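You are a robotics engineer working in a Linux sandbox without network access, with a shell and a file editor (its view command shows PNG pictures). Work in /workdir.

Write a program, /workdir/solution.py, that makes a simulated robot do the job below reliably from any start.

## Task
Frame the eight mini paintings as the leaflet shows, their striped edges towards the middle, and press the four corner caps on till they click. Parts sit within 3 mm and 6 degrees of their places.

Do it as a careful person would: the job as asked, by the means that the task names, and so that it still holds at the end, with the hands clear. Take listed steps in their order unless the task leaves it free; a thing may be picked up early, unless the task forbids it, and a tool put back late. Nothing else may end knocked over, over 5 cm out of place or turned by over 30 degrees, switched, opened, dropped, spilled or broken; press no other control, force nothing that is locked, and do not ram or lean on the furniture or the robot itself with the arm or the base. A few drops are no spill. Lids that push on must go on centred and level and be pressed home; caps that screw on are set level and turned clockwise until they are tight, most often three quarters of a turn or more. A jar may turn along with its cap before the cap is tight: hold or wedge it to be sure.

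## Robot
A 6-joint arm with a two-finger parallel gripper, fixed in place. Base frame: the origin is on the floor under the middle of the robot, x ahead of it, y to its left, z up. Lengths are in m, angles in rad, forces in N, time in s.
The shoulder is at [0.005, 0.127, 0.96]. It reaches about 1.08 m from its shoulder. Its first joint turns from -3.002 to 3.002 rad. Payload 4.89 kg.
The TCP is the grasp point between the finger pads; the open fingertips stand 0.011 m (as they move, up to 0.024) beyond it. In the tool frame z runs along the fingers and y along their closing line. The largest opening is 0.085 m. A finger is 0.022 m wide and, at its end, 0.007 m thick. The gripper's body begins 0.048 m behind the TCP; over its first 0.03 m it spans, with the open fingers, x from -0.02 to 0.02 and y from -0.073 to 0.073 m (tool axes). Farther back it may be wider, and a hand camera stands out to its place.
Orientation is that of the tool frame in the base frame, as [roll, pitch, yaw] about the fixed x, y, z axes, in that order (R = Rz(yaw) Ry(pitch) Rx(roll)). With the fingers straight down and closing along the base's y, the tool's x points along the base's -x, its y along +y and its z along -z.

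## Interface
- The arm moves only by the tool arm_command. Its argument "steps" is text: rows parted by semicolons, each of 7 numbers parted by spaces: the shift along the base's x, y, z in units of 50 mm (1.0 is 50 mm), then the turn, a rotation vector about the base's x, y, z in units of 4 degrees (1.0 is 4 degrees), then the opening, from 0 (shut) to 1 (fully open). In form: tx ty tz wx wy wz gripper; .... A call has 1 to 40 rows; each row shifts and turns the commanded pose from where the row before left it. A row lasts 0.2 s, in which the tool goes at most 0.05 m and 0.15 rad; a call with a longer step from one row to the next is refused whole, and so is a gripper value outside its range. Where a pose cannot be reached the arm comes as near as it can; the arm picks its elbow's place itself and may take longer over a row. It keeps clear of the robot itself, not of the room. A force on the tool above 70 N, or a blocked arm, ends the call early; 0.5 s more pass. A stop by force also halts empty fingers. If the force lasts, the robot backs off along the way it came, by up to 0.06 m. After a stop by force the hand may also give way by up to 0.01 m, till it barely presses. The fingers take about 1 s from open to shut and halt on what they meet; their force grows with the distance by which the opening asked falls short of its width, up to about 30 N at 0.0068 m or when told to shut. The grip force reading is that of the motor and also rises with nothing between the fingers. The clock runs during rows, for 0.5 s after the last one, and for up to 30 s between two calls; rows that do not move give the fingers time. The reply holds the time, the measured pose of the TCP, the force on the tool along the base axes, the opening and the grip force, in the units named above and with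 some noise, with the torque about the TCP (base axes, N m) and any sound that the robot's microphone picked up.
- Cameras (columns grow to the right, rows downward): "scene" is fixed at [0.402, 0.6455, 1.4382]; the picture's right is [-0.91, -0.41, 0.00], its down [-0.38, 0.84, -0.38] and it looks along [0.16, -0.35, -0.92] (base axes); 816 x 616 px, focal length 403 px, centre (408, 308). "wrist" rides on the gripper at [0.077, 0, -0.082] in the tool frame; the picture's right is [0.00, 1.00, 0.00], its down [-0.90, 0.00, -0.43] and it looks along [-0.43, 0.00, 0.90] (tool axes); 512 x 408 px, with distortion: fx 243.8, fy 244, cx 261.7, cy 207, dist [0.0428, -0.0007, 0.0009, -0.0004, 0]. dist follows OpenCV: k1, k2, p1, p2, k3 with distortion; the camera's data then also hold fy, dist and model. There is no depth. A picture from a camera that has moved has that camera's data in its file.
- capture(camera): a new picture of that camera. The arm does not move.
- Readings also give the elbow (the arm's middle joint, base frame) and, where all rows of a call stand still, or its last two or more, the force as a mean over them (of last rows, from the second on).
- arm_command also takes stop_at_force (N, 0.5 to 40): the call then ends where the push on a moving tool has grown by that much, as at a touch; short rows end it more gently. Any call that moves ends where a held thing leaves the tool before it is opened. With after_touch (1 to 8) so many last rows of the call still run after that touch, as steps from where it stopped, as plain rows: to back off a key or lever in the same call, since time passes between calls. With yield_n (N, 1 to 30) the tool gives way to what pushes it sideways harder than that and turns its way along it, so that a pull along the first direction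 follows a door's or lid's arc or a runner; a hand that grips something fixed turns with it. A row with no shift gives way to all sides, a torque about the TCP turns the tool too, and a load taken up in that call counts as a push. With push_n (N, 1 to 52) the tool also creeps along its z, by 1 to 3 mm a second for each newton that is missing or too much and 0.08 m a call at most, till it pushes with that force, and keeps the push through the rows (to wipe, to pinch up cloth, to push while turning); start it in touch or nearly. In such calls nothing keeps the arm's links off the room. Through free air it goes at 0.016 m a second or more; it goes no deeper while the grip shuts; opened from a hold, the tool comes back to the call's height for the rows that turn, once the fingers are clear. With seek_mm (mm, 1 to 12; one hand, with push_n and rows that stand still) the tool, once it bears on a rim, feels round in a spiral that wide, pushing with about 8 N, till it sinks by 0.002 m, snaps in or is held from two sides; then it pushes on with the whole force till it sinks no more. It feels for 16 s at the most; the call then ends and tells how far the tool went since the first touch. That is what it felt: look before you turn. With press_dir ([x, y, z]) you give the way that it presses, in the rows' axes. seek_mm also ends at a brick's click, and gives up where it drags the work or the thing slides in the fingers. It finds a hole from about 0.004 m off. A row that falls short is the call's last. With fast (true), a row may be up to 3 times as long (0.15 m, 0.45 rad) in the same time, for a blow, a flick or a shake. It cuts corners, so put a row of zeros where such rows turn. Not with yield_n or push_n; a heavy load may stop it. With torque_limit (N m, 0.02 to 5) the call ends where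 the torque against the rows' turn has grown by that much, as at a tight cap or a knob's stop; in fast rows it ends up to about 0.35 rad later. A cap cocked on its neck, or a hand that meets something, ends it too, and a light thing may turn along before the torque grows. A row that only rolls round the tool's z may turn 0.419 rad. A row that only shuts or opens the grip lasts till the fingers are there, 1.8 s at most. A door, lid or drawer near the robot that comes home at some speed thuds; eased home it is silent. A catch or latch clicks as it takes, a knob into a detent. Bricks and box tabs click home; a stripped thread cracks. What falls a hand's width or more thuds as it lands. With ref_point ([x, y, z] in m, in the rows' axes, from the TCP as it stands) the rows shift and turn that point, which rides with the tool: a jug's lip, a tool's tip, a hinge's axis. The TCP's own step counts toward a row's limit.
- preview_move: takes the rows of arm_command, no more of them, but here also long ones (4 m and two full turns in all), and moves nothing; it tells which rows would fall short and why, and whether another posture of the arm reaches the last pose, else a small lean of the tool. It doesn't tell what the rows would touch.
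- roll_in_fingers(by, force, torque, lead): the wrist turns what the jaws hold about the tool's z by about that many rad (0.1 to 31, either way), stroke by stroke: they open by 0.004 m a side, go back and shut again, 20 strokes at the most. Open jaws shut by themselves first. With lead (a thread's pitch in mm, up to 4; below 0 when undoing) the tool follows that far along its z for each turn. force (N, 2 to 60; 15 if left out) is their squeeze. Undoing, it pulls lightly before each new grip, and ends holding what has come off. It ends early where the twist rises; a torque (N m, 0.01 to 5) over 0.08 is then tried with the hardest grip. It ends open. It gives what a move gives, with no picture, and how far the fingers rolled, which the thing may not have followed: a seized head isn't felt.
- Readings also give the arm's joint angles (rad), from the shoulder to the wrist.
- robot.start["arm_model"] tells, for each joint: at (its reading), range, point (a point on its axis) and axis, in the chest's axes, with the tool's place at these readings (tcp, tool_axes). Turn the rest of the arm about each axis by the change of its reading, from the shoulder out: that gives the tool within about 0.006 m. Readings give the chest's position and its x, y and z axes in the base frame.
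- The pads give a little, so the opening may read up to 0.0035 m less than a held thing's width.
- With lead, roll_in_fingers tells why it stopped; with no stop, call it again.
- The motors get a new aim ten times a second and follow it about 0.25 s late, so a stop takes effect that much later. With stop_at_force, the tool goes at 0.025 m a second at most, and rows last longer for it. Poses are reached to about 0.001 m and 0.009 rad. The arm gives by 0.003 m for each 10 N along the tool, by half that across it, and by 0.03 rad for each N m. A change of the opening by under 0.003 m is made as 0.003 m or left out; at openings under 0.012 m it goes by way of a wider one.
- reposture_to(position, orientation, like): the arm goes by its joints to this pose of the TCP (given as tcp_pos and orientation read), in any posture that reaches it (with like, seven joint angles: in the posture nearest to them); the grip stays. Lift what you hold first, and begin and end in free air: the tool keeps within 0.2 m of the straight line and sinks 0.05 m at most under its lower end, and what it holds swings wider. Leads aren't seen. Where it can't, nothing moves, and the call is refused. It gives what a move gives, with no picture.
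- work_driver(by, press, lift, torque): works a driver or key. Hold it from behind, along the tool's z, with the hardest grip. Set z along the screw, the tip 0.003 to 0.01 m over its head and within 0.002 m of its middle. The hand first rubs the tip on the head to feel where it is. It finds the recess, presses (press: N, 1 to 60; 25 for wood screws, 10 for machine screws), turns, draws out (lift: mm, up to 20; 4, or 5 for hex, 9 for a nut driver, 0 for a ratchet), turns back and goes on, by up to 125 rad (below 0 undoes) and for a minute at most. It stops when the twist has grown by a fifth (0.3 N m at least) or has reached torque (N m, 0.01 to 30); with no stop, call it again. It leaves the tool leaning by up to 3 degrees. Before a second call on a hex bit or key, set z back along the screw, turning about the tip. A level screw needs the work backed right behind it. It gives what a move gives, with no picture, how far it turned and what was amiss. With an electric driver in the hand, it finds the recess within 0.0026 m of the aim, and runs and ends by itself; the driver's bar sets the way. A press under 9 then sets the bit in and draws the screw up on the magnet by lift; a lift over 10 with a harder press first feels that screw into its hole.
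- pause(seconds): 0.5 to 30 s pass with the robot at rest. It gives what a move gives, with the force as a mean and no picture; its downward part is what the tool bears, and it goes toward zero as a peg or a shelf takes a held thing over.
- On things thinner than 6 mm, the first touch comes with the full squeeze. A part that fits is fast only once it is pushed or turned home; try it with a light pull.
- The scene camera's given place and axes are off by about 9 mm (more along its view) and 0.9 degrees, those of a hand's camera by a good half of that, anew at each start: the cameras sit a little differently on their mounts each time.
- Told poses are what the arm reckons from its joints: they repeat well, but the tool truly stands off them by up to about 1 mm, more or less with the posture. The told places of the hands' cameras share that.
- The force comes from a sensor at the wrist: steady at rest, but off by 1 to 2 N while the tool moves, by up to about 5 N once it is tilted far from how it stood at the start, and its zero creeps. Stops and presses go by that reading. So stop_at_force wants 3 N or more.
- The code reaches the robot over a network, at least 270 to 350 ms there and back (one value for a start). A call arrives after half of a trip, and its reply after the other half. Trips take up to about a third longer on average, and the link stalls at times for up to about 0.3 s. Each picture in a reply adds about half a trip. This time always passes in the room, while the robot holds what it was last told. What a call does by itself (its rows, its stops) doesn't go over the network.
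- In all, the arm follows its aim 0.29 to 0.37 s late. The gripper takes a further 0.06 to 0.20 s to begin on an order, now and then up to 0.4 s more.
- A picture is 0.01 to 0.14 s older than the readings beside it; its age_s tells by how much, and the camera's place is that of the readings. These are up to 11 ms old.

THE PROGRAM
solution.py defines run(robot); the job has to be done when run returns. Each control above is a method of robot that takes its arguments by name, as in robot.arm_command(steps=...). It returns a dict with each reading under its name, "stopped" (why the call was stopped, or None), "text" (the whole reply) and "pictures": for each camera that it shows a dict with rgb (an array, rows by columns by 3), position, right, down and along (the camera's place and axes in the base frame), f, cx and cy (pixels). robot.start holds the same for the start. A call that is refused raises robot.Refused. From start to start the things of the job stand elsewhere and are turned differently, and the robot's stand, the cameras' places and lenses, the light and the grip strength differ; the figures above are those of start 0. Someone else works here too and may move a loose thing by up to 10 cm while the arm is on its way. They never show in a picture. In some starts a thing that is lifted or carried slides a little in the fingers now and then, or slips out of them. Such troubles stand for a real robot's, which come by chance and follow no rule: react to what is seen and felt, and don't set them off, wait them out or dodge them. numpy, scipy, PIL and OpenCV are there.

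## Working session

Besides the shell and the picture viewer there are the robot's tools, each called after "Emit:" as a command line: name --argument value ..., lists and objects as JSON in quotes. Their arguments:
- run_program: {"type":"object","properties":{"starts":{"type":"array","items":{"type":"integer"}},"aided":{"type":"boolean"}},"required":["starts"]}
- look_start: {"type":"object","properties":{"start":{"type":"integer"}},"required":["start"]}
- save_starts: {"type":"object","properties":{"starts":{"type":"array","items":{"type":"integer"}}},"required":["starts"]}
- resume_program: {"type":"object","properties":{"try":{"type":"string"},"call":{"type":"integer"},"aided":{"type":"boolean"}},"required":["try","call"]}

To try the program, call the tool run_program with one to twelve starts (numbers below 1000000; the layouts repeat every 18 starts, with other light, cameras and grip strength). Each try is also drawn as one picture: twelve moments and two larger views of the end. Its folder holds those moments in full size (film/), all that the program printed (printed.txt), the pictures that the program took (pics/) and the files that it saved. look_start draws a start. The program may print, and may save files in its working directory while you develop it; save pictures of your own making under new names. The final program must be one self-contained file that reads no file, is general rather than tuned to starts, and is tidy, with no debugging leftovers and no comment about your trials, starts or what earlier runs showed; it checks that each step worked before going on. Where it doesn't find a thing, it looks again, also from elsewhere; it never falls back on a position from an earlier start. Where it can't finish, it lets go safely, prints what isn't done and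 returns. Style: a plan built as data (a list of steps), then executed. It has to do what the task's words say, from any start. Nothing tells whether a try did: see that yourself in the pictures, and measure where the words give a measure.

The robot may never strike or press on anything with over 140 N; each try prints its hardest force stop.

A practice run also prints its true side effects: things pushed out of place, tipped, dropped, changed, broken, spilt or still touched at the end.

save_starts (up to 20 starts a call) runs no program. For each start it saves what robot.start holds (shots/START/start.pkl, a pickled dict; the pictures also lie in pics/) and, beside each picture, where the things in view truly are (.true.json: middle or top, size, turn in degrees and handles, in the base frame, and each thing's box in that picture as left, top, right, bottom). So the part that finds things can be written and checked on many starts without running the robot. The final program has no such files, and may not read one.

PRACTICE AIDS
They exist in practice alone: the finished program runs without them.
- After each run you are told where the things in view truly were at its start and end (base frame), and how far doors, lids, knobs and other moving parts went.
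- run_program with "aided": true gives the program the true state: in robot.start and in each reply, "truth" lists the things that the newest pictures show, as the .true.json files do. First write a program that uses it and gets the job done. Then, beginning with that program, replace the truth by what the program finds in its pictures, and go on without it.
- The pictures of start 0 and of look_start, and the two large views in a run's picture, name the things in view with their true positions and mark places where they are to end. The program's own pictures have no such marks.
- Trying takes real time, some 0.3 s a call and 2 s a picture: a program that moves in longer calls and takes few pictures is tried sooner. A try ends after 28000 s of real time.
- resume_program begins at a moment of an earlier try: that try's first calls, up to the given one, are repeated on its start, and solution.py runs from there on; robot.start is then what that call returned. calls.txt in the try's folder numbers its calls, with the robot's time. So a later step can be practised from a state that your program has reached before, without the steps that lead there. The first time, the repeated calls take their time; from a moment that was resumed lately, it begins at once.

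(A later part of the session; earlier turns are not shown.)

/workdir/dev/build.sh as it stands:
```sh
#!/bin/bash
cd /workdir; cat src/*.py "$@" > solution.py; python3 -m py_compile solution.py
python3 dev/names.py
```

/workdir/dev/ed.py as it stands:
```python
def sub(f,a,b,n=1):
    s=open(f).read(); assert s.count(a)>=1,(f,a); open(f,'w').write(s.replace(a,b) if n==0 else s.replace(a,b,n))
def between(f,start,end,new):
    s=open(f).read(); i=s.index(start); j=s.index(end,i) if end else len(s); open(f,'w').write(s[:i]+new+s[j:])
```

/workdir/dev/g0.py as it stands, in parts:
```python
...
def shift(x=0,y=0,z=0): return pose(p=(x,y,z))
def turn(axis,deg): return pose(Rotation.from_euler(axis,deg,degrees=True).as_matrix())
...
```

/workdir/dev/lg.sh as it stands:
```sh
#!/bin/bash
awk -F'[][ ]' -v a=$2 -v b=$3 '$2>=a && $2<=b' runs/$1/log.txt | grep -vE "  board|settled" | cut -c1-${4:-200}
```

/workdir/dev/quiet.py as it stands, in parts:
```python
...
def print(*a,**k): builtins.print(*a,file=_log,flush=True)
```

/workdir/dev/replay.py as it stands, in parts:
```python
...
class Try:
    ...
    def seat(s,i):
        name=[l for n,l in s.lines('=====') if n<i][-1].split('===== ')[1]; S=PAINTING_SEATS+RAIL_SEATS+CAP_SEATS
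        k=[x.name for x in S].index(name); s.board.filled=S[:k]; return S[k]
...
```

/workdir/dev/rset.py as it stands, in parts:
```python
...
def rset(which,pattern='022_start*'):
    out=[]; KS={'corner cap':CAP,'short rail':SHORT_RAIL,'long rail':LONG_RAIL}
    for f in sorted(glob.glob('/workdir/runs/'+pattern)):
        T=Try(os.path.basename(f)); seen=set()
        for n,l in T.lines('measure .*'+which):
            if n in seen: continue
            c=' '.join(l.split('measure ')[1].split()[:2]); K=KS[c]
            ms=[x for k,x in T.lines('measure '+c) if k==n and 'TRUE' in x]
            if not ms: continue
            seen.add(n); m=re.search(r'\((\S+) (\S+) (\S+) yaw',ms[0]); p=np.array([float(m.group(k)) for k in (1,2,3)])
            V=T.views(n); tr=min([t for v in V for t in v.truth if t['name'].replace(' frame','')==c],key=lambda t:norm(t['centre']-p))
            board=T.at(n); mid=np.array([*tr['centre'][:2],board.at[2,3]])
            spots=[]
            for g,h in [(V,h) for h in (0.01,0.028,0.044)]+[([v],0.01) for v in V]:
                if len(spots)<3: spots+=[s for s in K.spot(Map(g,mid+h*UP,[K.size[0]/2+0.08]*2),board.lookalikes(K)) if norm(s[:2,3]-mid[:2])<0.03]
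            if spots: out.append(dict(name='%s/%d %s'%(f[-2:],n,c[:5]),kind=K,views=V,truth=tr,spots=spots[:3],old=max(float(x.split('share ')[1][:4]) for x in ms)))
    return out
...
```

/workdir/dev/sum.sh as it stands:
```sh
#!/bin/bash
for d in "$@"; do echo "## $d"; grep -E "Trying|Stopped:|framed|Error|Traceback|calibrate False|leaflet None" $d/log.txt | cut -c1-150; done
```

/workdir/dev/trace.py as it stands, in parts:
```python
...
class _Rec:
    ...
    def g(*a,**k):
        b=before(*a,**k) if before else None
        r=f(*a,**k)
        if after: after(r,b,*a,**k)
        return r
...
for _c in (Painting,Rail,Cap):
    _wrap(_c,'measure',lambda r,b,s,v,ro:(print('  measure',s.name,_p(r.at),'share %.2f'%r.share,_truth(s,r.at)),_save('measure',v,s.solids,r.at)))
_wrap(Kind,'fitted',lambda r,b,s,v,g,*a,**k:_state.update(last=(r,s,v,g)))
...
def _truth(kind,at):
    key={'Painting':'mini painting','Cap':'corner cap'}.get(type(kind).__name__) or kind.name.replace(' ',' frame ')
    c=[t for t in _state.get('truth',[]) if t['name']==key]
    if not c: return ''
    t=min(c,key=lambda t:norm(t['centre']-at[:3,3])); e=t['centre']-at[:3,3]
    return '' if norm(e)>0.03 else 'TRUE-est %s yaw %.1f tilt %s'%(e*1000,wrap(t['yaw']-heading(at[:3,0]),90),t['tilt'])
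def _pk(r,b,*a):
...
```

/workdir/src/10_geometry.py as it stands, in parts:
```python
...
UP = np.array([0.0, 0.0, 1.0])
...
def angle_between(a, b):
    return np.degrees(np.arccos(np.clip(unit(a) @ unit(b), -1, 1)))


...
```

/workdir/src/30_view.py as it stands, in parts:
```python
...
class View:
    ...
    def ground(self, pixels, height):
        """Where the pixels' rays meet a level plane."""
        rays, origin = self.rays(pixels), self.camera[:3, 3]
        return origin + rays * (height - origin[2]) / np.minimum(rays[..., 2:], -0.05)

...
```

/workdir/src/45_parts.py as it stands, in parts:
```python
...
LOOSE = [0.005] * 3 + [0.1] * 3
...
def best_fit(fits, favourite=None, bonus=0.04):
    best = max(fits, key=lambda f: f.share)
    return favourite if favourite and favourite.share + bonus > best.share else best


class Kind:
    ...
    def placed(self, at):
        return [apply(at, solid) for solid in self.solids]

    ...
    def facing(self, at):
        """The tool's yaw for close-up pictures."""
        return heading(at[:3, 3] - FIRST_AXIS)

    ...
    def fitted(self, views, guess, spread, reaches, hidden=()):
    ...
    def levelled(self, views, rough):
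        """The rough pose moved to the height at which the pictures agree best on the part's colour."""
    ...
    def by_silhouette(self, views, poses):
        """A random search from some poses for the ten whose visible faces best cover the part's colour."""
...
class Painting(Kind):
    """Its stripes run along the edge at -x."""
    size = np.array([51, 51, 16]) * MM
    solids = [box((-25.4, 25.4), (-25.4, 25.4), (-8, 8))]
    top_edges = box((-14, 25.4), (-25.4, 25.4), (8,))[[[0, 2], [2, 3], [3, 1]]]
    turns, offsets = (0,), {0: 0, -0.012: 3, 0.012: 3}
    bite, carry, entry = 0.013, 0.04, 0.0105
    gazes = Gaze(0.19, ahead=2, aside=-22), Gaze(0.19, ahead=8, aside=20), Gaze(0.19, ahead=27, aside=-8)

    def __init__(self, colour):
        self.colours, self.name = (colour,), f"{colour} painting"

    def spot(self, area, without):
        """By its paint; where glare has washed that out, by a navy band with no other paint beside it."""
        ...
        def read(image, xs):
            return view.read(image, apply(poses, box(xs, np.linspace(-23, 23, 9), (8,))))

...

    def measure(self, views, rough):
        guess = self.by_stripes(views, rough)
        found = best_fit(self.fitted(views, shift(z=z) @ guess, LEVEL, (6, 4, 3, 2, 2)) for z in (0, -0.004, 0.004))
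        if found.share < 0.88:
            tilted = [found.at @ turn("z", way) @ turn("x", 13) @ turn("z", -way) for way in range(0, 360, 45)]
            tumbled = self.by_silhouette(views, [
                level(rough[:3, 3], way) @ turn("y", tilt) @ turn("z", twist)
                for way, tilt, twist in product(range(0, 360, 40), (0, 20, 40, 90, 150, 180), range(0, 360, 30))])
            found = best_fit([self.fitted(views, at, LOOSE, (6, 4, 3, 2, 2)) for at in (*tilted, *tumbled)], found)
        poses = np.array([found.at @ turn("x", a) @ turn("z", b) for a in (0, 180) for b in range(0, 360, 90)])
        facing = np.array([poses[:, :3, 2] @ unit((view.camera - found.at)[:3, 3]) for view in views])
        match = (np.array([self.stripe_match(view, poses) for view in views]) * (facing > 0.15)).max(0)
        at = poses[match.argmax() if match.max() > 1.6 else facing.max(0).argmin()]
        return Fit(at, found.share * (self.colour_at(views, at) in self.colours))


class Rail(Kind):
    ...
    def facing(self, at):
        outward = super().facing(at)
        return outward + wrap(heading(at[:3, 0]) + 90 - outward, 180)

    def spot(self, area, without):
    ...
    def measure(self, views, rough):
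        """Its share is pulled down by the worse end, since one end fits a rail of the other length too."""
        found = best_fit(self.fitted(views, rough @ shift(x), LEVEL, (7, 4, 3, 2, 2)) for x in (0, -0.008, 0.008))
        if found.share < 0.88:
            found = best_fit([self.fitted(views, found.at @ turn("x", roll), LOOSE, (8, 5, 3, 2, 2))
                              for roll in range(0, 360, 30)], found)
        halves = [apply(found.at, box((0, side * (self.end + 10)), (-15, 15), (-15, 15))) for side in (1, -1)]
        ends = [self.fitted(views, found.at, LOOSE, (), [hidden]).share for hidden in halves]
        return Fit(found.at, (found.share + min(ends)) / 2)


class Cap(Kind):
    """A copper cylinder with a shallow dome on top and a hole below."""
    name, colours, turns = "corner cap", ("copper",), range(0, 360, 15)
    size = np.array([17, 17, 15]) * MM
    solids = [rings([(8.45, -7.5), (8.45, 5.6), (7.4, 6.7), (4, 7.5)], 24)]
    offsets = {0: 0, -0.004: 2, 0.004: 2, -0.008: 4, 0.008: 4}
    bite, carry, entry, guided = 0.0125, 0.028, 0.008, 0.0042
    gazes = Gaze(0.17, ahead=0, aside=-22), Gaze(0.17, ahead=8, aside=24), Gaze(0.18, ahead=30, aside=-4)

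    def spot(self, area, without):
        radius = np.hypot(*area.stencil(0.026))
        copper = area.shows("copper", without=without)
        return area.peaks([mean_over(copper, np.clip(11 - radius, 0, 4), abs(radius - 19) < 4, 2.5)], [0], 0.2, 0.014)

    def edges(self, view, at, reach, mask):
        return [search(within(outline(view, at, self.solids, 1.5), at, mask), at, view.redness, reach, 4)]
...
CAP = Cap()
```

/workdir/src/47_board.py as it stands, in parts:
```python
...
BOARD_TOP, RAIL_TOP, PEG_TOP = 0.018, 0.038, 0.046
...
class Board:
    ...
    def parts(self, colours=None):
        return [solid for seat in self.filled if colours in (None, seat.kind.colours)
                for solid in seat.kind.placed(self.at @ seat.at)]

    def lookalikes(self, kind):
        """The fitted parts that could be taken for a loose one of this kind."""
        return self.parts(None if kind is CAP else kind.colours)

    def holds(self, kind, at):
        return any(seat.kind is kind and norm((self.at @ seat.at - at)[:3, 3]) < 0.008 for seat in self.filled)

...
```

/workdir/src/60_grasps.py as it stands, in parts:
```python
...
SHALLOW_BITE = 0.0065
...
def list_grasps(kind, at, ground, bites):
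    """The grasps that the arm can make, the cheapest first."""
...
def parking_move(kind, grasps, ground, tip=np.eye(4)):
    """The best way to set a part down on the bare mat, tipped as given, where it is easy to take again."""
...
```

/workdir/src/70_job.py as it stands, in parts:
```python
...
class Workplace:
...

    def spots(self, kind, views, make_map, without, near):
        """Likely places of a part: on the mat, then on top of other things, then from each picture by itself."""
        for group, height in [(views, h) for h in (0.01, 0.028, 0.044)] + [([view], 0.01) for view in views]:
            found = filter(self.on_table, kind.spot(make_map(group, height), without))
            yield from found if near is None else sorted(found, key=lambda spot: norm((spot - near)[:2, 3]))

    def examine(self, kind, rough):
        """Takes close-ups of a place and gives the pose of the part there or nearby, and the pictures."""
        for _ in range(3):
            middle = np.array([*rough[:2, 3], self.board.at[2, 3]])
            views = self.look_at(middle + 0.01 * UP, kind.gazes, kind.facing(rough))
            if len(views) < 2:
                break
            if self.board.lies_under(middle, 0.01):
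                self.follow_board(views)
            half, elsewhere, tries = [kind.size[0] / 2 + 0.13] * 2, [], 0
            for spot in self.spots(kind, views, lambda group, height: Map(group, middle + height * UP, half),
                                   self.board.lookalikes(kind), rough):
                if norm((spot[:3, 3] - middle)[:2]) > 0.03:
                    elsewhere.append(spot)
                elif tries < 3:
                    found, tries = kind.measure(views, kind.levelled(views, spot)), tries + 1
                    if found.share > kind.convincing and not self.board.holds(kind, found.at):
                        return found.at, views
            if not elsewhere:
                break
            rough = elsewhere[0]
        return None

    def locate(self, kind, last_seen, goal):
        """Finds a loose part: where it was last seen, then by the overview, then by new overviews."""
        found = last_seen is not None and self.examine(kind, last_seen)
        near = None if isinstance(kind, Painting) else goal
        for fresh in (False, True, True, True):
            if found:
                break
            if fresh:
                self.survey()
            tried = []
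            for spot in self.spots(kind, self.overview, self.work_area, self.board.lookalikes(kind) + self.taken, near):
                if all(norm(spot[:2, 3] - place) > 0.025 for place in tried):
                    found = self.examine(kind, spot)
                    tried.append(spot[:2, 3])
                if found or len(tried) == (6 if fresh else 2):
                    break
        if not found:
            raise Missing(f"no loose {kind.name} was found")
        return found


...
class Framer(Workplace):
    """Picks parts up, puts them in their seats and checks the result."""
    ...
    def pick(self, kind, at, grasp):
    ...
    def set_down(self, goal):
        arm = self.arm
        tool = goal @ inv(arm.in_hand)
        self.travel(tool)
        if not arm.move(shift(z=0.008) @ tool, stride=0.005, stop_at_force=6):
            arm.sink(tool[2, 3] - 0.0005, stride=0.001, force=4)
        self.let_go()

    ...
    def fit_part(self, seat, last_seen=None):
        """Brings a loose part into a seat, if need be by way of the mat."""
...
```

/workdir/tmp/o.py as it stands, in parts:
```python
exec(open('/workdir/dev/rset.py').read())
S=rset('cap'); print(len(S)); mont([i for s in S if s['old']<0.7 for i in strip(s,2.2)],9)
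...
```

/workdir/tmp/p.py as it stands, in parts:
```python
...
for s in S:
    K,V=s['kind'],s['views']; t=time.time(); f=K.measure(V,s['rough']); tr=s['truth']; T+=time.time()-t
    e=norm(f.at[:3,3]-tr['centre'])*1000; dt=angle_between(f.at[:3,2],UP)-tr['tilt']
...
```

View /workdir/tmp/a.png

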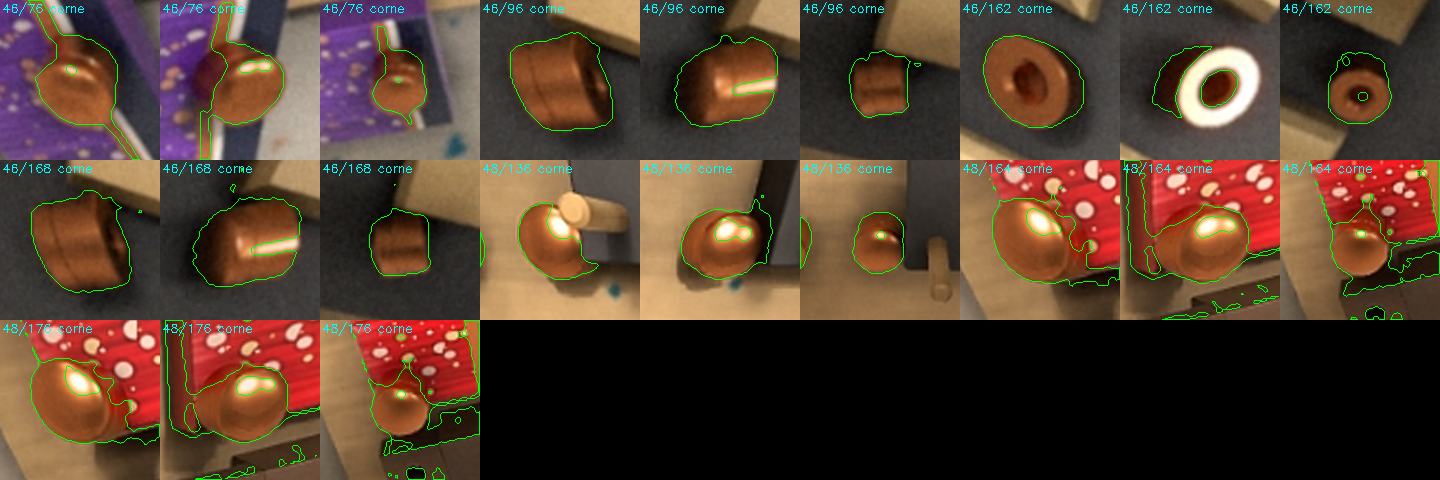

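View /workdir/tmp/b.png

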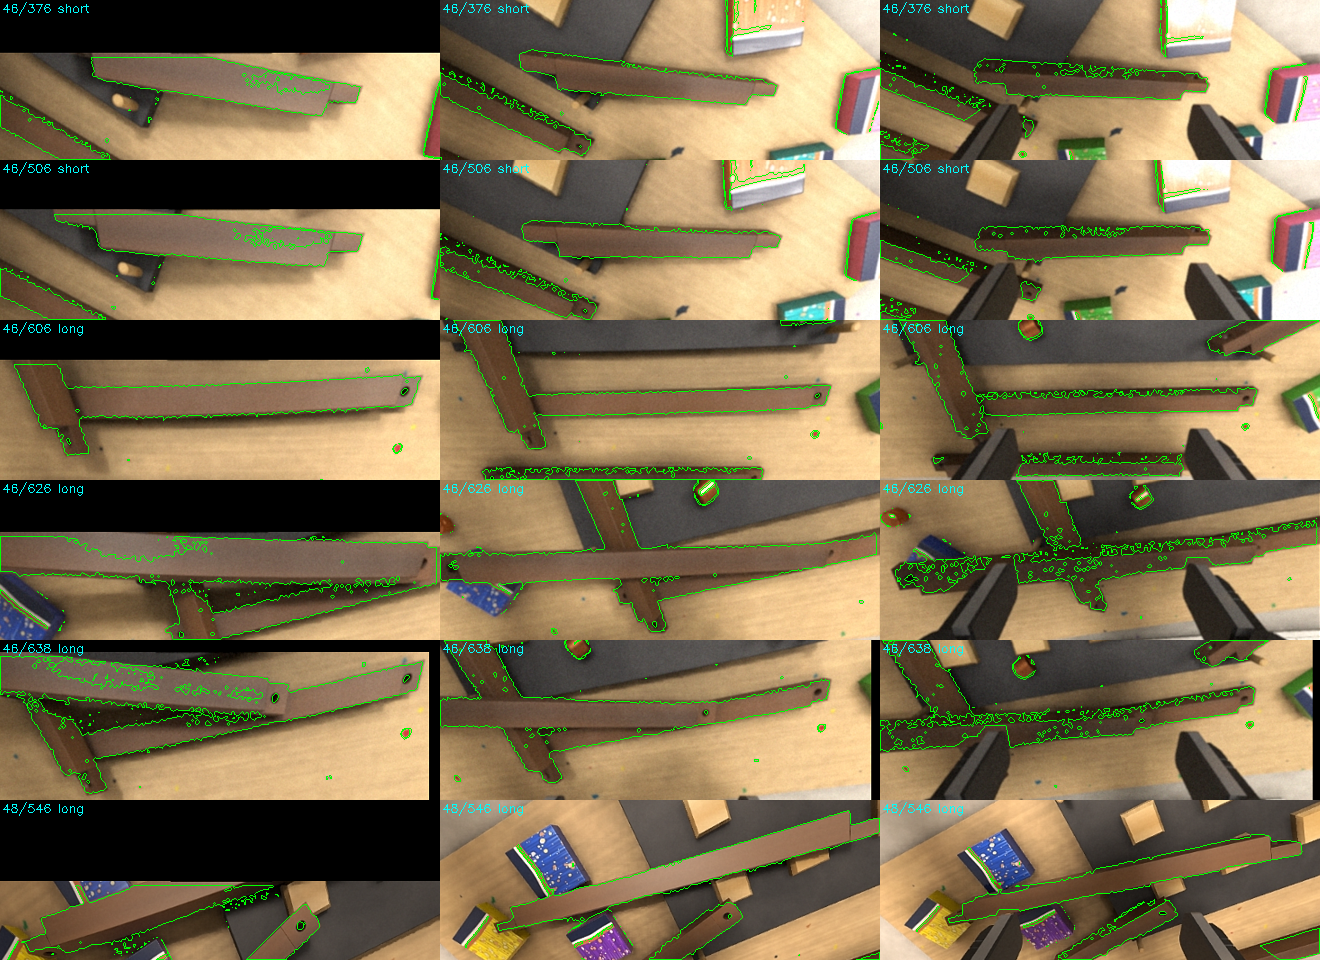

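```bash
cd /workdir; cat > tmp/e.py <<'E'
exec(open('dev/ed.py').read())
f='src/45_parts.py'
sub(f,'''                              for roll in range(0, 360, 30)], found)
''','''                              for roll in range(0, 360, 30)], found)
        if found.share < 0.8:
            leaning = self.by_silhouette(views, [rough @ shift(x) @ turn("y", pitch) @ turn("x", roll) for x, pitch, roll
                                                 in product((-0.02, 0, 0.02), range(-20, 21, 5), (0, 30, 60))])
            found = best_fit([self.fitted(views, at @ turn("x", roll), LOOSE, (8, 5, 3, 2, 2))
                              for at in leaning[:3] for roll in range(0, 360, 45)], found)
''')
f='src/70_job.py'
between(f,'    def spots(self','    def examine','''    def spots(self, kind, views, make_map, gone, near):
        """Likely places of a part: on the mat, then on top of other things, then from each picture by itself."""
        for group, height in [(views, h) for h in (0.01, 0.028, 0.044)] + [([view], 0.01) for view in views]:
            lookalikes = self.board.parts(None if kind is CAP and height < BOARD_TOP else kind.colours)
            found = filter(self.on_table, kind.spot(make_map(group, height), lookalikes + gone))
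            yield from found if near is None else sorted(found, key=lambda spot: norm((spot - near)[:2, 3]))

''')
sub(f,'def examine(self, kind, rough):','def examine(self, kind, rough, lenience=0.0):')
sub(f,'''half),
                                   self.board.lookalikes(kind), rough):''','''half), [], rough):''')
sub(f,'found.share > kind.convincing and','found.share > kind.convincing - lenience and')
sub(f,'for fresh in (False, True, True, True):','for fresh, lenience in ((False, 0), (True, 0), (True, 0.07), (True, 0.15)):')
sub(f,'self.board.lookalikes(kind) + self.taken, near)','self.taken, near)')
sub(f,'found = self.examine(kind, spot)\n','found = self.examine(kind, spot, lenience)\n')
between('src/47_board.py','    def lookalikes','    def holds','')
sub('dev/rset.py','board.lookalikes(K)','board.parts(K.colours)')
E
python3 tmp/e.py
cat > tmp/r.py <<'E'
exec(open('/workdir/dev/rset.py').read())
S=rset(*sys.argv[1:]); T=0
for s in S:
    K,V,tr=s['kind'],s['views'],s['truth']; t=time.time(); out=[]
    for sp in s['spots']:
        f=K.measure(V,K.levelled(V,sp)); e=norm(f.at[:3,3]-tr['centre'])*1000; dt=angle_between(f.at[:3,2],UP)-tr['tilt']; out.append('%.2f e %.1f dt %.1f'%(f.share,e,dt))
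        if f.share>K.convincing: break
    T+=time.time()-t
    if len(out)>1 or f.share<0.75 or e>2.5 or abs(dt)>4: print(s['name'],'old',s['old'],'tilt',tr['tilt'],out,'%.1f s'%(time.time()-t))
print(len(S),T/len(S))
E
python3 tmp/r.py rail;  python3 tmp/r.py cap
```

```text
37/354 short old 0.81 tilt 4 ['0.42 e 12.6 dt -0.2', '0.81 e 1.4 dt 0.2'] 4.3 s
46/576 short old 0.75 tilt 152 ['0.74 e 0.5 dt -0.5'] 3.0 s
46/606 long  old 0.48 tilt 0 ['0.48 e 0.9 dt 0.0', '0.48 e 0.8 dt 0.5', '0.39 e 2.2 dt 3.3'] 11.4 s
46/626 long  old 0.38 tilt 9 ['0.60 e 2.6 dt 0.6'] 3.8 s
46/638 long  old 0.5 tilt 0 ['0.43 e 8.1 dt 4.9', '0.54 e 0.6 dt 0.4', '0.54 e 0.7 dt 0.4'] 10.9 s
37 2.295772172309257
37/182 corne old 0.7 tilt 88 ['0.70 e 1.0 dt 2.0'] 0.3 s
46/76 corne old 0.6 tilt 13 ['0.61 e 1.7 dt -13.0'] 0.3 s
46/96 corne old 0.57 tilt 89 ['0.56 e 2.1 dt 1.0', '0.56 e 2.1 dt 1.0', '0.56 e 2.0 dt 1.0'] 0.8 s
46/162 corne old 0.32 tilt 180 ['0.58 e 0.9 dt 0.0', '0.06 e 51.0 dt -90.0', '0.02 e 63.4 dt -90.0'] 0.7 s
46/168 corne old 0.58 tilt 89 ['0.58 e 1.7 dt 1.0', '0.58 e 2.0 dt 1.0', '0.57 e 1.7 dt 1.0'] 0.8 s
48/110 corne old 0.73 tilt 0 ['0.74 e 0.8 dt 0.0'] 0.3 s
48/136 corne old 0.69 tilt 0 ['0.69 e 0.7 dt 0.0'] 0.3 s
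48/164 corne old 0.48 tilt 0 ['0.48 e 0.6 dt 0.0', '0.29 e 11.2 dt 0.0', '0.34 e 7.9 dt 0.0'] 0.8 s
48/176 corne old 0.51 tilt 0 ['0.34 e 7.5 dt 0.0', '0.28 e 11.3 dt 0.0', '0.35 e 7.6 dt 0.0'] 0.8 s
25 0.32244391441345216
```

```bash
cd /workdir; cat > tmp/e.py <<'E'
exec(open('dev/ed.py').read())
sub('src/45_parts.py',"    bite, carry, entry, guided = 0.0125, 0.028, 0.008, 0.0042\n","    bite, carry, entry, guided, convincing = 0.0125, 0.028, 0.008, 0.0042, 0.55\n")
E
python3 tmp/e.py
cat > dev/fliptest.py <<'E'

def _upset(s,seat,times):
    kind=seat.kind; last=None
    for k in range(times):
        try:
            last,views=s.locate(kind,last,s.board.at@seat.at)
            itself=kind.placed(last); near,whole=s.ground(views,itself),s.ground(s.overview,s.taken+itself)
            gs=list_grasps(kind,last,near,(SHALLOW_BITE,) if isinstance(kind,Rail) else (kind.bite,SHALLOW_BITE)); ax,an=kind.tipping; moves=[]
            for sign in (1,-1):
                ok=[g for g in gs if (turn(ax,sign*90)@g.part)[2,2]<g.part[2,2]-0.5 and -0.53<(turn(ax,sign*an)@inv(g.frame)@g.tool)[2,0]<0.8]
                moves.append(parking_move(kind,ok,whole,turn(ax,sign*an)))
            move=min(filter(None,moves),key=lambda m:m.cost); print('UPSET',kind.name,move.cost)
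            s.pick(kind,last,move.grasp); s.set_down(move.goal); last=move.goal
        except (Trouble,ValueError) as e: print('Trying upset',e)
    s.fit_part(seat,last)
_bp=build_plan
def build_plan():
    T={'blue painting':2,'purple painting':1,'orange painting':2,'far rail':2,'near rail':1,'left rail':2,'right rail':1}
    return [(w,_upset,(a[0],T[a[0].name])) if f is Framer.fit_part and a[0].name in T else (w,f,a) for w,f,a in _bp()]
E
dev/build.sh dev/trace.py dev/fliptest.py; rm -rf runs/00* runs/01*
```

```text
unused ['extra', 'ro']
```

Emit:
run_program --starts '[47,45]' --aided true

```text
start 47: the program ran to its end; ended at 716 s after 314 calls; force stops 0; side effects: none; picture: runs/023_start47/film.png
truly, at the start (base frame, m): backing board middle [0.597, 0.341, 0.772], turned 93.0 degrees; mini painting middle [0.576, -0.049, 0.756], turned -113.0 degrees; mini painting middle [0.828, 0.658, 0.757], turned -161.0 degrees; mini painting middle [0.72, 0.698, 0.757], turned 19.0 degrees; mini painting middle [0.655, 0.104, 0.757], turned 90.0 degrees; mini painting middle [0.558, 0.107, 0.757], turned -82.0 degrees; mini painting middle [0.513, 0.668, 0.755], turned -172.0 degrees; mini painting middle [0.751, 0.015, 0.757], turned 23.0 degrees; mini painting middle [0.656, 0.59, 0.757], turned 172.0 degrees; long frame rail middle [0.767, 0.365, 0.759], turned -90.0 degrees; short frame rail middle [0.703, 0.803, 0.75], turned -2.0 degrees; long frame rail middle [0.819, 0.365, 0.759], turned -90.0 degrees; short frame rail middle [0.81, 0.07, 0.759], turned -90.0 degrees; corner cap middle [0.704, 0.53, 0.756], turned 179.0 degrees; corner cap middle [0.619, 0.722, 0.756], turned 85.0 degrees; corner cap middle [0.769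, 0.163, 0.756], turned 75.0 degrees
truly, at the end (base frame, m): backing board middle [0.597, 0.341, 0.772], turned 93.0 degrees; mini painting middle [0.625, 0.441, 0.775], turned -88.0 degrees; mini painting middle [0.828, 0.658, 0.757], turned -161.0 degrees; mini painting middle [0.72, 0.698, 0.757], turned 19.0 degrees; mini painting middle [0.655, 0.104, 0.757], turned 90.0 degrees; mini painting middle [0.558, 0.107, 0.757], turned -82.0 degrees; mini painting middle [0.512, 0.668, 0.755], turned -172.0 degrees; mini painting middle [0.656, 0.59, 0.757], turned 172.0 degrees; long frame rail middle [0.767, 0.365, 0.759], turned -90.0 degrees; short frame rail middle [0.703, 0.803, 0.75], turned -2.0 degrees; long frame rail middle [0.819, 0.365, 0.759], turned -90.0 degrees; short frame rail middle [0.81, 0.07, 0.759], turned -90.0 degrees; corner cap middle [0.704, 0.53, 0.756], turned 179.0 degrees; corner cap middle [0.619, 0.722, 0.756], turned 85.0 degrees; corner cap middle [0.769, 0.163, 0.756], turned 75.0 degrees; corner cap middle [0.672, -0.011, 0.756], turned 118.0 degrees

start 45: the program ran to its end; ended at 961 s after 461 calls; force stops 0; side effects: none; picture: runs/023_start45/film.png
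truly, at the start (base frame, m): backing board middle [0.687, 0.322, 0.772], turned -90.0 degrees; mini painting middle [0.609, 0.106, 0.757], turned 32.0 degrees; mini painting middle [0.713, 0.602, 0.757], turned -159.0 degrees; mini painting middle [0.628, 0.567, 0.757], turned -90.0 degrees; mini painting middle [0.809, -0.078, 0.757], turned 72.0 degrees; mini painting middle [0.761, 0.115, 0.757], turned -90.0 degrees; mini painting middle [0.575, 0.66, 0.756], turned -164.0 degrees; mini painting middle [0.67, -0.092, 0.756], turned -78.0 degrees; mini painting middle [0.897, 0.625, 0.757], turned -172.0 degrees; long frame rail middle [0.813, 0.215, 0.759], turned 89.0 degrees; short frame rail middle [0.713, 0.729, 0.759], turned 10.0 degrees; long frame rail middle [0.876, 0.321, 0.759], turned -90.0 degrees; short frame rail middle [0.885, 0.054, 0.759], turned 92.0 degrees; corner cap middle [0.568, 0.564, 0.748], turned -62.0 degrees; corner cap middle [0.655, 0.681, 0.756], turned -98.0 degrees; corner cap middle [0.755, 0.031, 0.756], turned 57.0 degrees
truly, at the end (base frame, m): backing board middle [0.687, 0.322, 0.772], turned -90.0 degrees; mini painting middle [0.721, 0.42, 0.775], turned -90.0 degrees; mini painting middle [0.72, 0.354, 0.775], turned -91.0 degrees; mini painting middle [0.721, 0.288, 0.775], turned -91.0 degrees; mini painting middle [0.72, 0.223, 0.775], turned -91.0 degrees; mini painting middle [0.619, 0.02, 0.757], turned 90.0 degrees; mini painting middle [0.575, 0.66, 0.756], turned -164.0 degrees; mini painting middle [0.67, -0.092, 0.756], turned -78.0 degrees; mini painting middle [0.897, 0.625, 0.757], turned -172.0 degrees; long frame rail middle [0.813, 0.215, 0.759], turned 89.0 degrees; short frame rail middle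 [0.713, 0.729, 0.759], turned 10.0 degrees; long frame rail middle [0.876, 0.321, 0.759], turned -90.0 degrees; short frame rail middle [0.885, 0.054, 0.759], turned 92.0 degrees; corner cap middle [0.568, 0.564, 0.748], turned -62.0 degrees; corner cap middle [0.655, 0.681, 0.756], turned -98.0 degrees; corner cap middle [0.755, 0.031, 0.756], turned 57.0 degrees
```

```bash
cd /workdir; dev/lg.sh 023_start47 42 400 170 | grep -v examine | sed 's/ painting//; s/TRUE-est/T/' | head -48; echo; dev/lg.sh 023_start45 42 500 170 | grep -v examine | sed 's/ painting//; s/TRUE-est/T/' | awk '/UPSET purple/{p=1} p' | head -22
```

```text
[48 93s]   measure blue (0.5761 -0.0497 0.7556 yaw -21.9 tilt 14.9) share 0.82 T [-0.09  0.72  0.41] yaw -1.1 tilt 15
[48 93s] UPSET blue 19.798908393942618
[53 107s]   picked; precheck 0.6 mm share 0.92 w 0.0511
[56 118s]   let go at [ -34.1  -328.92   26.54]
[71 144s]   measure blue (0.5414 -0.0044 0.7567 yaw 110.5 tilt 179.4) share 0.91 T [-0.39  0.39  0.26] yaw 0.5 tilt 180
[71 144s] Trying upset min() iterable argument is empty
[71 144s] ===== blue
[77 155s]   measure blue (0.5414 -0.0044 0.7568 yaw 110.5 tilt 180.0) share 0.89 T [-0.38  0.35  0.21] yaw 0.5 tilt 180
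[77 155s]   move final False cost 0.4/9.0 lean 0 tcp [ 0.   0.  15.6] slack 16 roll -37/-34 tooltilt 0/0 goal (0.5900 0.0100 0.7569 yaw 110.0 tilt 180.0) cpu 1.7
[82 168s]   picked; precheck 0.3 mm share 0.97 w 0.0511
[85 176s]   let go at [ -23.73 -330.43    7.99]
[94 190s]   measure blue (0.5905 0.0092 0.7567 yaw 109.8 tilt 179.4) share 0.90 T [-0.45  0.78  0.28] yaw 0.2 tilt 180
[94 190s]   move final False cost 12.6/16.2 lean 30 tcp [-10.3    0.    17.54] slack 16 roll -40/14 tooltilt 30/45 goal (0.5900 0.0100 0.7756 yaw 50.0 tilt 105.0) cpu 0.6
[99 205s]   picked; precheck 0.4 mm share 0.93 w 0.0507
[102 214s]   let go at [ -24.14 -329.87   27.28]
[111 229s]   measure blue (0.5952 0.0051 0.7742 yaw 11.2 tilt 90.1) share 0.85 T [-0.18  0.86 -0.15] yaw 37.8 tilt 90
[111 229s]   move final False cost 9.3/15.9 lean 30 tcp [-10.3   -0.    25.49] slack 16 roll -161/-18 tooltilt 30/45 goal (0.5900 0.0100 0.7632 yaw 20.0 tilt 15.0) cpu 0.
[116 246s]   picked; precheck 0.6 mm share 0.97 w 0.0507
[119 258s]   let go at [ -24.69 -329.45   15.02]
[128 272s]   measure blue (0.5922 0.0111 0.7564 yaw -160.2 tilt 180.0) share 0.89 T [-0.23  0.87  0.57] yaw 0.2 tilt 180
[128 272s]   move final False cost 12.6/16.2 lean 30 tcp [-10.3    0.    17.54] slack 16 roll -39/14 tooltilt 30/45 goal (0.5900 0.0100 0.7756 yaw 140.0 tilt 105.0) cpu 0
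[133 285s]   picked; precheck 0.6 mm share 0.91 w 0.0511
[136 295s]   let go at [ -25.27 -330.76   26.82]
[145 310s]   measure blue (0.5692 0.0259 0.7568 yaw 139.7 tilt 180.0) share 0.84 T [-0.25  0.08  0.17] yaw 0.3 tilt 180
[145 310s]   move final False cost 12.6/16.4 lean 30 tcp [-10.3    0.    17.54] slack 16 roll 33/-18 tooltilt 30/45 goal (0.5800 0.0100 0.7756 yaw -160.0 tilt 105.0) cpu 
[150 325s]   picked; precheck 0.2 mm share 0.95 w 0.0507
[153 335s]   let go at [ -34.31 -329.46   26.64]
[162 349s]   measure blue (0.5870 0.0123 0.7743 yaw -176.1 tilt 89.2) share 0.86 T [ 0.   -0.26 -0.35] yaw 16.1 tilt 90
[162 349s]   move final False cost 9.2/15.8 lean 30 tcp [-10.3    0.    25.49] slack 16 roll 156/-18 tooltilt 29/45 goal (0.5900 0.0100 0.7632 yaw 20.0 tilt 15.0) cpu 0.7
[167 367s]   picked; precheck 0.5 mm share 0.95 w 0.0511
[170 379s]   let go at [ -24.68 -329.96   14.66]
[179 394s]   measure blue (0.5924 0.0107 0.7564 yaw 109.3 tilt 180.0) share 0.88 T [-0.36  0.31  0.62] yaw 0.7 tilt 180
[179 394s]   move final False cost 12.6/16.2 lean 30 tcp [-10.3    0.    17.54] slack 16 roll -39/14 tooltilt 30/45 goal (0.5900 0.0100 0.7756 yaw 50.0 tilt 105.0) cpu 0.
[184 408s]   picked; precheck 0.6 mm share 0.91 w 0.0511
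[187 417s]   let go at [ -23.67 -330.37   26.98]
[196 431s]   measure blue (0.5962 0.0042 0.7742 yaw 50.3 tilt 90.2) share 0.79 T [-0.19  0.81 -0.19] yaw -0.3 tilt 90
[196 431s]   move final False cost 9.3/16.0 lean 30 tcp [-10.3    0.    25.49] slack 16 roll -162/-18 tooltilt 30/45 goal (0.5900 0.0100 0.7632 yaw -70.0 tilt 15.0) cpu 0
[201 449s]   picked; precheck 0.6 mm share 0.97 w 0.0507
[204 460s]   let go at [ -24.52 -329.57   14.25]
[213 475s]   measure blue (0.5922 0.0111 0.7569 yaw -160.9 tilt 180.0) share 0.91 T [-0.15 -0.12  0.11] yaw -0.1 tilt 180
[213 475s]   move final False cost 12.6/16.2 lean 30 tcp [-10.3   -0.    17.54] slack 16 roll -39/14 tooltilt 30/45 goal (0.5900 0.0100 0.7756 yaw 140.0 tilt 105.0) cpu 0
[218 488s]   picked; precheck 0.4 mm share 0.95 w 0.0507
[221 498s]   let go at [ -23.66 -329.73   27.11]
[230 512s]   measure blue (0.5702 0.0272 0.7569 yaw 139.0 tilt 180.0) share 0.81 T [-0.24 -0.24  0.07] yaw -0.0 tilt 180
[230 512s]   move final False cost 12.6/16.4 lean 30 tcp [-10.3    0.    17.54] slack 16 roll 34/-18 tooltilt 30/45 goal (0.5800 0.0100 0.7756 yaw -160.0 tilt 105.0) cpu 
[235 527s]   picked; precheck 0.3 mm share 0.90 w 0.0507
[238 537s]   let go at [ -33.72 -329.13   26.92]
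[247 550s]   measure blue (0.5873 0.0124 0.7743 yaw 177.3 tilt 89.3) share 0.87 T [-0.29  0.63 -0.27] yaw 22.7 tilt 90

[204 417s] UPSET purple 24.770677640339205
[209 429s]   picked; precheck 0.5 mm share 0.91 w 0.0508
[212 442s]   let go at [  -1.19 -301.31   26.78]
[215 447s] ===== purple
[227 467s]   measure purple (0.6468 0.0057 0.7561 yaw 109.8 tilt 180.0) share 0.84 T [-0.76  0.31  0.86] yaw 0.2 tilt 180
[227 467s]   move final False cost 12.6/13.6 lean 30 tcp [-10.3   -0.    17.54] slack 16 roll -37/-7 tooltilt 30/45 goal (0.6450 0.0100 0.7755 yaw 90.0 tilt 105.0) cpu 0.
[232 482s]   picked; precheck 0.4 mm share 0.95 w 0.0508
[235 491s]   let go at [ -42.04 -311.11   26.34]
[244 505s]   measure purple (0.6568 0.0096 0.7724 yaw -1.2 tilt 79.9) share 0.69 T [-4.76  0.36  1.61] yaw 1.2 tilt 90
[244 505s]   move final False cost 11.3/16.9 lean -45 tcp [14.57 -0.   22.22] slack 16 roll -8/10 tooltilt 35/30 goal (0.6550 0.0200 0.7632 yaw -20.0 tilt 15.0) cpu 0.4
[249 518s]   picked; precheck 0.9 mm share 0.67 w 0.0512
[252 526s]     {'stop_at_force': 4} [0.6389, 0.0259, 0.7912] F [0.3, 0.1, 0.7] T [0.03, -0.09, 0.02] w 0.0512 stopped in row 4: the force on the tool ch  
[252 526s]   let go at [ -31.67 -301.2    22.05]
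[261 539s]   measure purple (0.6461 0.0233 0.7567 yaw -19.8 tilt 179.7) share 0.96 T [-0.06 -0.27  0.28] yaw -0.2 tilt 180
[261 539s]   move final False cost 12.3/13.2 lean 30 tcp [-10.3   -0.    17.54] slack 16 roll 10/-6 tooltilt 30/45 goal (0.6450 0.0200 0.7755 yaw 0.0 tilt 105.0) cpu 0.4
[266 553s]   picked; precheck 0.3 mm share 0.86 w 0.0508
[269 562s]   let go at [ -41.53 -301.05   26.73]
[278 576s]   measure purple (0.6524 0.0202 0.7741 yaw 156.9 tilt 89.6) share 0.81 T [-0.45 -0.16 -0.14] yaw 23.1 tilt 90
[278 576s]   move final False cost 11.3/16.8 lean -45 tcp [14.57  0.   22.22] slack 16 roll -6/10 tooltilt 45/30 goal (0.6550 0.0200 0.7632 yaw 160.0 tilt 15.0) cpu 0.4
[283 589s]   picked; precheck 0.7 mm share 0.83 w 0.0508
[286 598s]   let go at [ -31.46 -301.64   15.3 ]
[295 612s]   measure purple (0.6525 0.0205 0.7566 yaw 160.5 tilt 179.1) share 0.96 T [-0.47  0.49  0.38] yaw -0.5 tilt 180
```

```bash
cd /workdir; cat > tmp/e.py <<'E'
exec(open('dev/ed.py').read())
f='src/45_parts.py'
sub(f,'    def measure(self, views, rough):\n        guess = self.by_stripes','''    def measure(self, views, rough, expected):
        """Stripes that do not show are taken to face down or, on a painting that stands, as expected."""
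        guess = self.by_stripes''')
sub(f,'    def measure(self, views, rough):','    def measure(self, views, rough, _expected):',0)
sub(f,'''        at = poses[match.argmax() if match.max() > 1.6 else facing.max(0).argmin()]
''','''        unseen = poses[:, :2, 2] @ expected[:2, 2] - facing.max(0)
        at = poses[(match if match.max() > 1.6 else unseen).argmax()]
''')
sub(f,'''    turns, offsets = (0,), {0: 0, -0.012: 3, 0.012: 3}''','''    turns, offsets, tipping = (0,), {0: 0, -0.012: 3, 0.012: 3}, ("y", 82)''')
sub('src/70_job.py','kind.measure(views, kind.levelled(views, spot)), tries + 1','kind.measure(views, kind.levelled(views, spot), rough), tries + 1')
sub('dev/trace.py','lambda r,b,s,v,ro:','lambda r,b,s,v,*_:')
sub('tmp/p.py',"K.measure(V,s['rough'])","K.measure(V,s['rough'],np.eye(4))")
sub('tmp/r.py',"K.levelled(V,sp))","K.levelled(V,sp),sp)")
E
python3 tmp/e.py; dev/build.sh dev/trace.py dev/fliptest.py
```

```text
unused ['extra']
```

Emit:
run_program --starts '[47,45]' --aided true

```text
start 47: the program ran to its end; ended at 2042 s after 933 calls; force stops 0; side effects: none; picture: runs/024_start47/film.png
truly, at the start (base frame, m): backing board middle [0.597, 0.341, 0.772], turned 93.0 degrees; mini painting middle [0.576, -0.049, 0.756], turned -113.0 degrees; mini painting middle [0.828, 0.658, 0.757], turned -161.0 degrees; mini painting middle [0.72, 0.698, 0.757], turned 19.0 degrees; mini painting middle [0.655, 0.104, 0.757], turned 90.0 degrees; mini painting middle [0.558, 0.107, 0.757], turned -82.0 degrees; mini painting middle [0.513, 0.668, 0.755], turned -172.0 degrees; mini painting middle [0.751, 0.015, 0.757], turned 23.0 degrees; mini painting middle [0.656, 0.59, 0.757], turned 172.0 degrees; long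 frame rail middle [0.767, 0.365, 0.759], turned -90.0 degrees; short frame rail middle [0.703, 0.803, 0.75], turned -2.0 degrees; long frame rail middle [0.819, 0.365, 0.759], turned -90.0 degrees; short frame rail middle [0.81, 0.07, 0.759], turned -90.0 degrees; corner cap middle [0.704, 0.53, 0.756], turned 179.0 degrees; corner cap middle [0.619, 0.722, 0.756], turned 85.0 degrees; corner cap middle [0.769, 0.163, 0.756], turned 75.0 degrees
truly, at the end (base frame, m): backing board middle [0.598, 0.341, 0.772], turned 93.0 degrees; mini painting middle [0.626, 0.442, 0.775], turned -87.0 degrees; mini painting middle [0.629, 0.376, 0.775], turned -87.0 degrees; mini painting middle [0.633, 0.309, 0.775], turned -87.0 degrees; mini painting middle [0.635, 0.243, 0.775], turned -87.0 degrees; mini painting middle [0.559, 0.439, 0.775], turned -88.0 degrees; mini painting middle [0.563, 0.372, 0.775], turned -87.0 degrees; mini painting middle [0.566, 0.307, 0.775], turned -87.0 degrees; mini painting middle [0.569, 0.241, 0.775], turned -88.0 degrees; long frame rail middle [0.682, 0.345, 0.777], turned -87.0 degrees; short frame rail middle [0.59, 0.491, 0.777], turned 3.0 degrees; long frame rail middle [0.514, 0.336, 0.777], turned -87.0 degrees; short frame rail middle [0.606, 0.191, 0.777], turned -177.0 degrees; corner cap middle [0.674, 0.495, 0.795], turned -178.0 degrees; corner cap middle [0.506, 0.487, 0.795], turned 72.0 degrees; corner cap middle [0.689, 0.196, 0.795], turned 77.0 degrees

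start 45: the program ran to its end; ended at 2340 s after 1089 calls; force stops 0; side effects: none; picture: runs/024_start45/film.png
truly, at the start (base frame, m): backing board middle [0.687, 0.322, 0.772], turned -90.0 degrees; mini painting middle [0.609, 0.106, 0.757], turned 32.0 degrees; mini painting middle [0.713, 0.602, 0.757], turned -159.0 degrees; mini painting middle [0.628, 0.567, 0.757], turned -90.0 degrees; mini painting middle [0.809, -0.078, 0.757], turned 72.0 degrees; mini painting middle [0.761, 0.115, 0.757], turned -90.0 degrees; mini painting middle [0.575, 0.66, 0.756], turned -164.0 degrees; mini painting middle [0.67, -0.092, 0.756], turned -78.0 degrees; mini painting middle [0.897, 0.625, 0.757], turned -172.0 degrees; long frame rail middle [0.813, 0.215, 0.759], turned 89.0 degrees; short frame rail middle [0.713, 0.729, 0.759], turned 10.0 degrees; long frame rail middle [0.876, 0.321, 0.759], turned -90.0 degrees; short frame rail middle [0.885, 0.054, 0.759], turned 92.0 degrees; corner cap middle [0.568, 0.564, 0.748], turned -62.0 degrees; corner cap middle [0.655, 0.681, 0.756], turned -98.0 degrees; corner cap middle [0.755, 0.031, 0.756], turned 57.0 degrees
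truly, at the end (base frame, m): backing board middle [0.688, 0.322, 0.772], turned -90.0 degrees; mini painting middle [0.721, 0.42, 0.775], turned -91.0 degrees; mini painting middle [0.721, 0.354, 0.775], turned -90.0 degrees; mini painting middle [0.721, 0.288, 0.775], turned -90.0 degrees; mini painting middle [0.721, 0.222, 0.775], turned -90.0 degrees; mini painting middle [0.656, 0.421, 0.775], turned -91.0 degrees; mini painting middle [0.654, 0.356, 0.775], turned -90.0 degrees; mini painting middle [0.655, 0.289, 0.775], turned -90.0 degrees; mini painting middle [0.654, 0.223, 0.775], turned -90.0 degrees; long frame rail middle [0.604, 0.322, 0.777], turned 90.0 degrees; short frame rail middle [0.688, 0.472, 0.777], turned 0.0 degrees; long frame rail middle [0.772, 0.321, 0.777], turned 90.0 degrees; short frame rail middle [0.687, 0.172, 0.777], turned 0.0 degrees; corner cap middle [0.772, 0.471, 0.795], turned -54.0 degrees; corner cap middle [0.604, 0.472, 0.795], turned -113.0 degrees; corner cap middle [0.771, 0.171, 0.795], turned -61.0 degrees
```

```bash
cd /workdir; dev/sum.sh runs/024*; for s in 47 45; do grep -E "=====|UPSET|measure" runs/024_start$s/log.txt | awk '/=====/{printf "\n%s %s: ", $4,$5; next} /UPSET/{printf "U "; next} {for(i=1;i<=NF;i++) if($i=="tilt"){printf "%s(%s) ", $(i+1), $(i+3); break}}' | tr -d ')' | sed 's/(/\//g'; echo; done
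```

```text
## runs/024_start45
[872 1922s] Trying the far left cap again: the fingers met something above it.
[1087 2335s] The paintings are framed and all four caps have clicked.
## runs/024_start47
[365 814s] Trying upset it is no longer where it was
[637 1441s] Trying upset min() iterable argument is empty
[643 1451s] Trying upset min() iterable argument is empty
[931 2037s] The paintings are framed and all four caps have clicked.
14.7/0.82 U 89.9/0.83 U 
blue painting: 180.0/0.86 180.0/0.85 89.4/0.77 0.0/0.81 
teal painting: 0.0/0.87 0.0/0.77 
green painting: 0.0/0.84 
yellow painting: 0.0/0.85 0.0/0.81 U 
purple painting: 90.5/0.80 0.0/0.79 
pink painting: 15.6/0.83 
red painting: 0.0/0.78 0.0/0.90 U 89.4/0.68 U 
orange painting: 89.5/0.66 90.5/0.83 0.0/0.87 0.0/0.86 U 90.2/0.88 U 
far rail: 179.8/0.81 179.3/0.81 90.3/0.86 0.0/0.92 0.0/0.91 U 
near rail: 90.3/0.89 90.4/0.88 0.0/0.94 88.4/0.80 89.1/0.81 
left rail: 88.9/0.80 89.7/0.84 0.0/0.93 0.0/0.91 U 
right rail: 90.0/0.88 90.4/0.91 0.0/0.94 
far left: 0.0/0.76 
far right: 0.0/0.73 
near left: 0.0/0.82 
near right: 0.0/0.82 
0.0/0.87 U 89.8/0.83 U 
blue painting: 180.0/0.82 90.4/0.80 0.0/0.80 
teal painting: 0.0/0.84 
green painting: 0.0/0.74 
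yellow painting: 0.0/0.92 0.0/0.90 U 
purple painting: 110.3/0.55 89.6/0.80 96.3/0.71 0.0/0.89 
pink painting: 16.2/0.86 
red painting: 16.2/0.81 0.0/0.89 U 89.7/0.86 U 
orange painting: 180.0/0.95 90.2/0.81 0.0/0.94 0.0/0.91 U 90.2/0.85 U 
far rail: 179.6/0.73 179.6/0.73 91.7/0.90 0.0/0.83 0.0/0.86 U 
near rail: 90.8/0.89 90.6/0.82 0.0/0.93 0.0/0.85 U 0.0/0.81 U 
left rail: 90.4/0.87 90.7/0.90 0.0/0.88 0.0/0.91 U 
right rail: 90.8/0.88 90.5/0.86 89.5/0.87 89.4/0.88 0.0/0.90 
far left: 90.0/0.82 90.0/0.82 90.0/0.83 0.0/0.84 
far right: 180.0/0.84 180.0/0.84 90.0/0.87 0.0/0.82 
near left: 0.0/0.81 
near right: 0.0/0.84 
```

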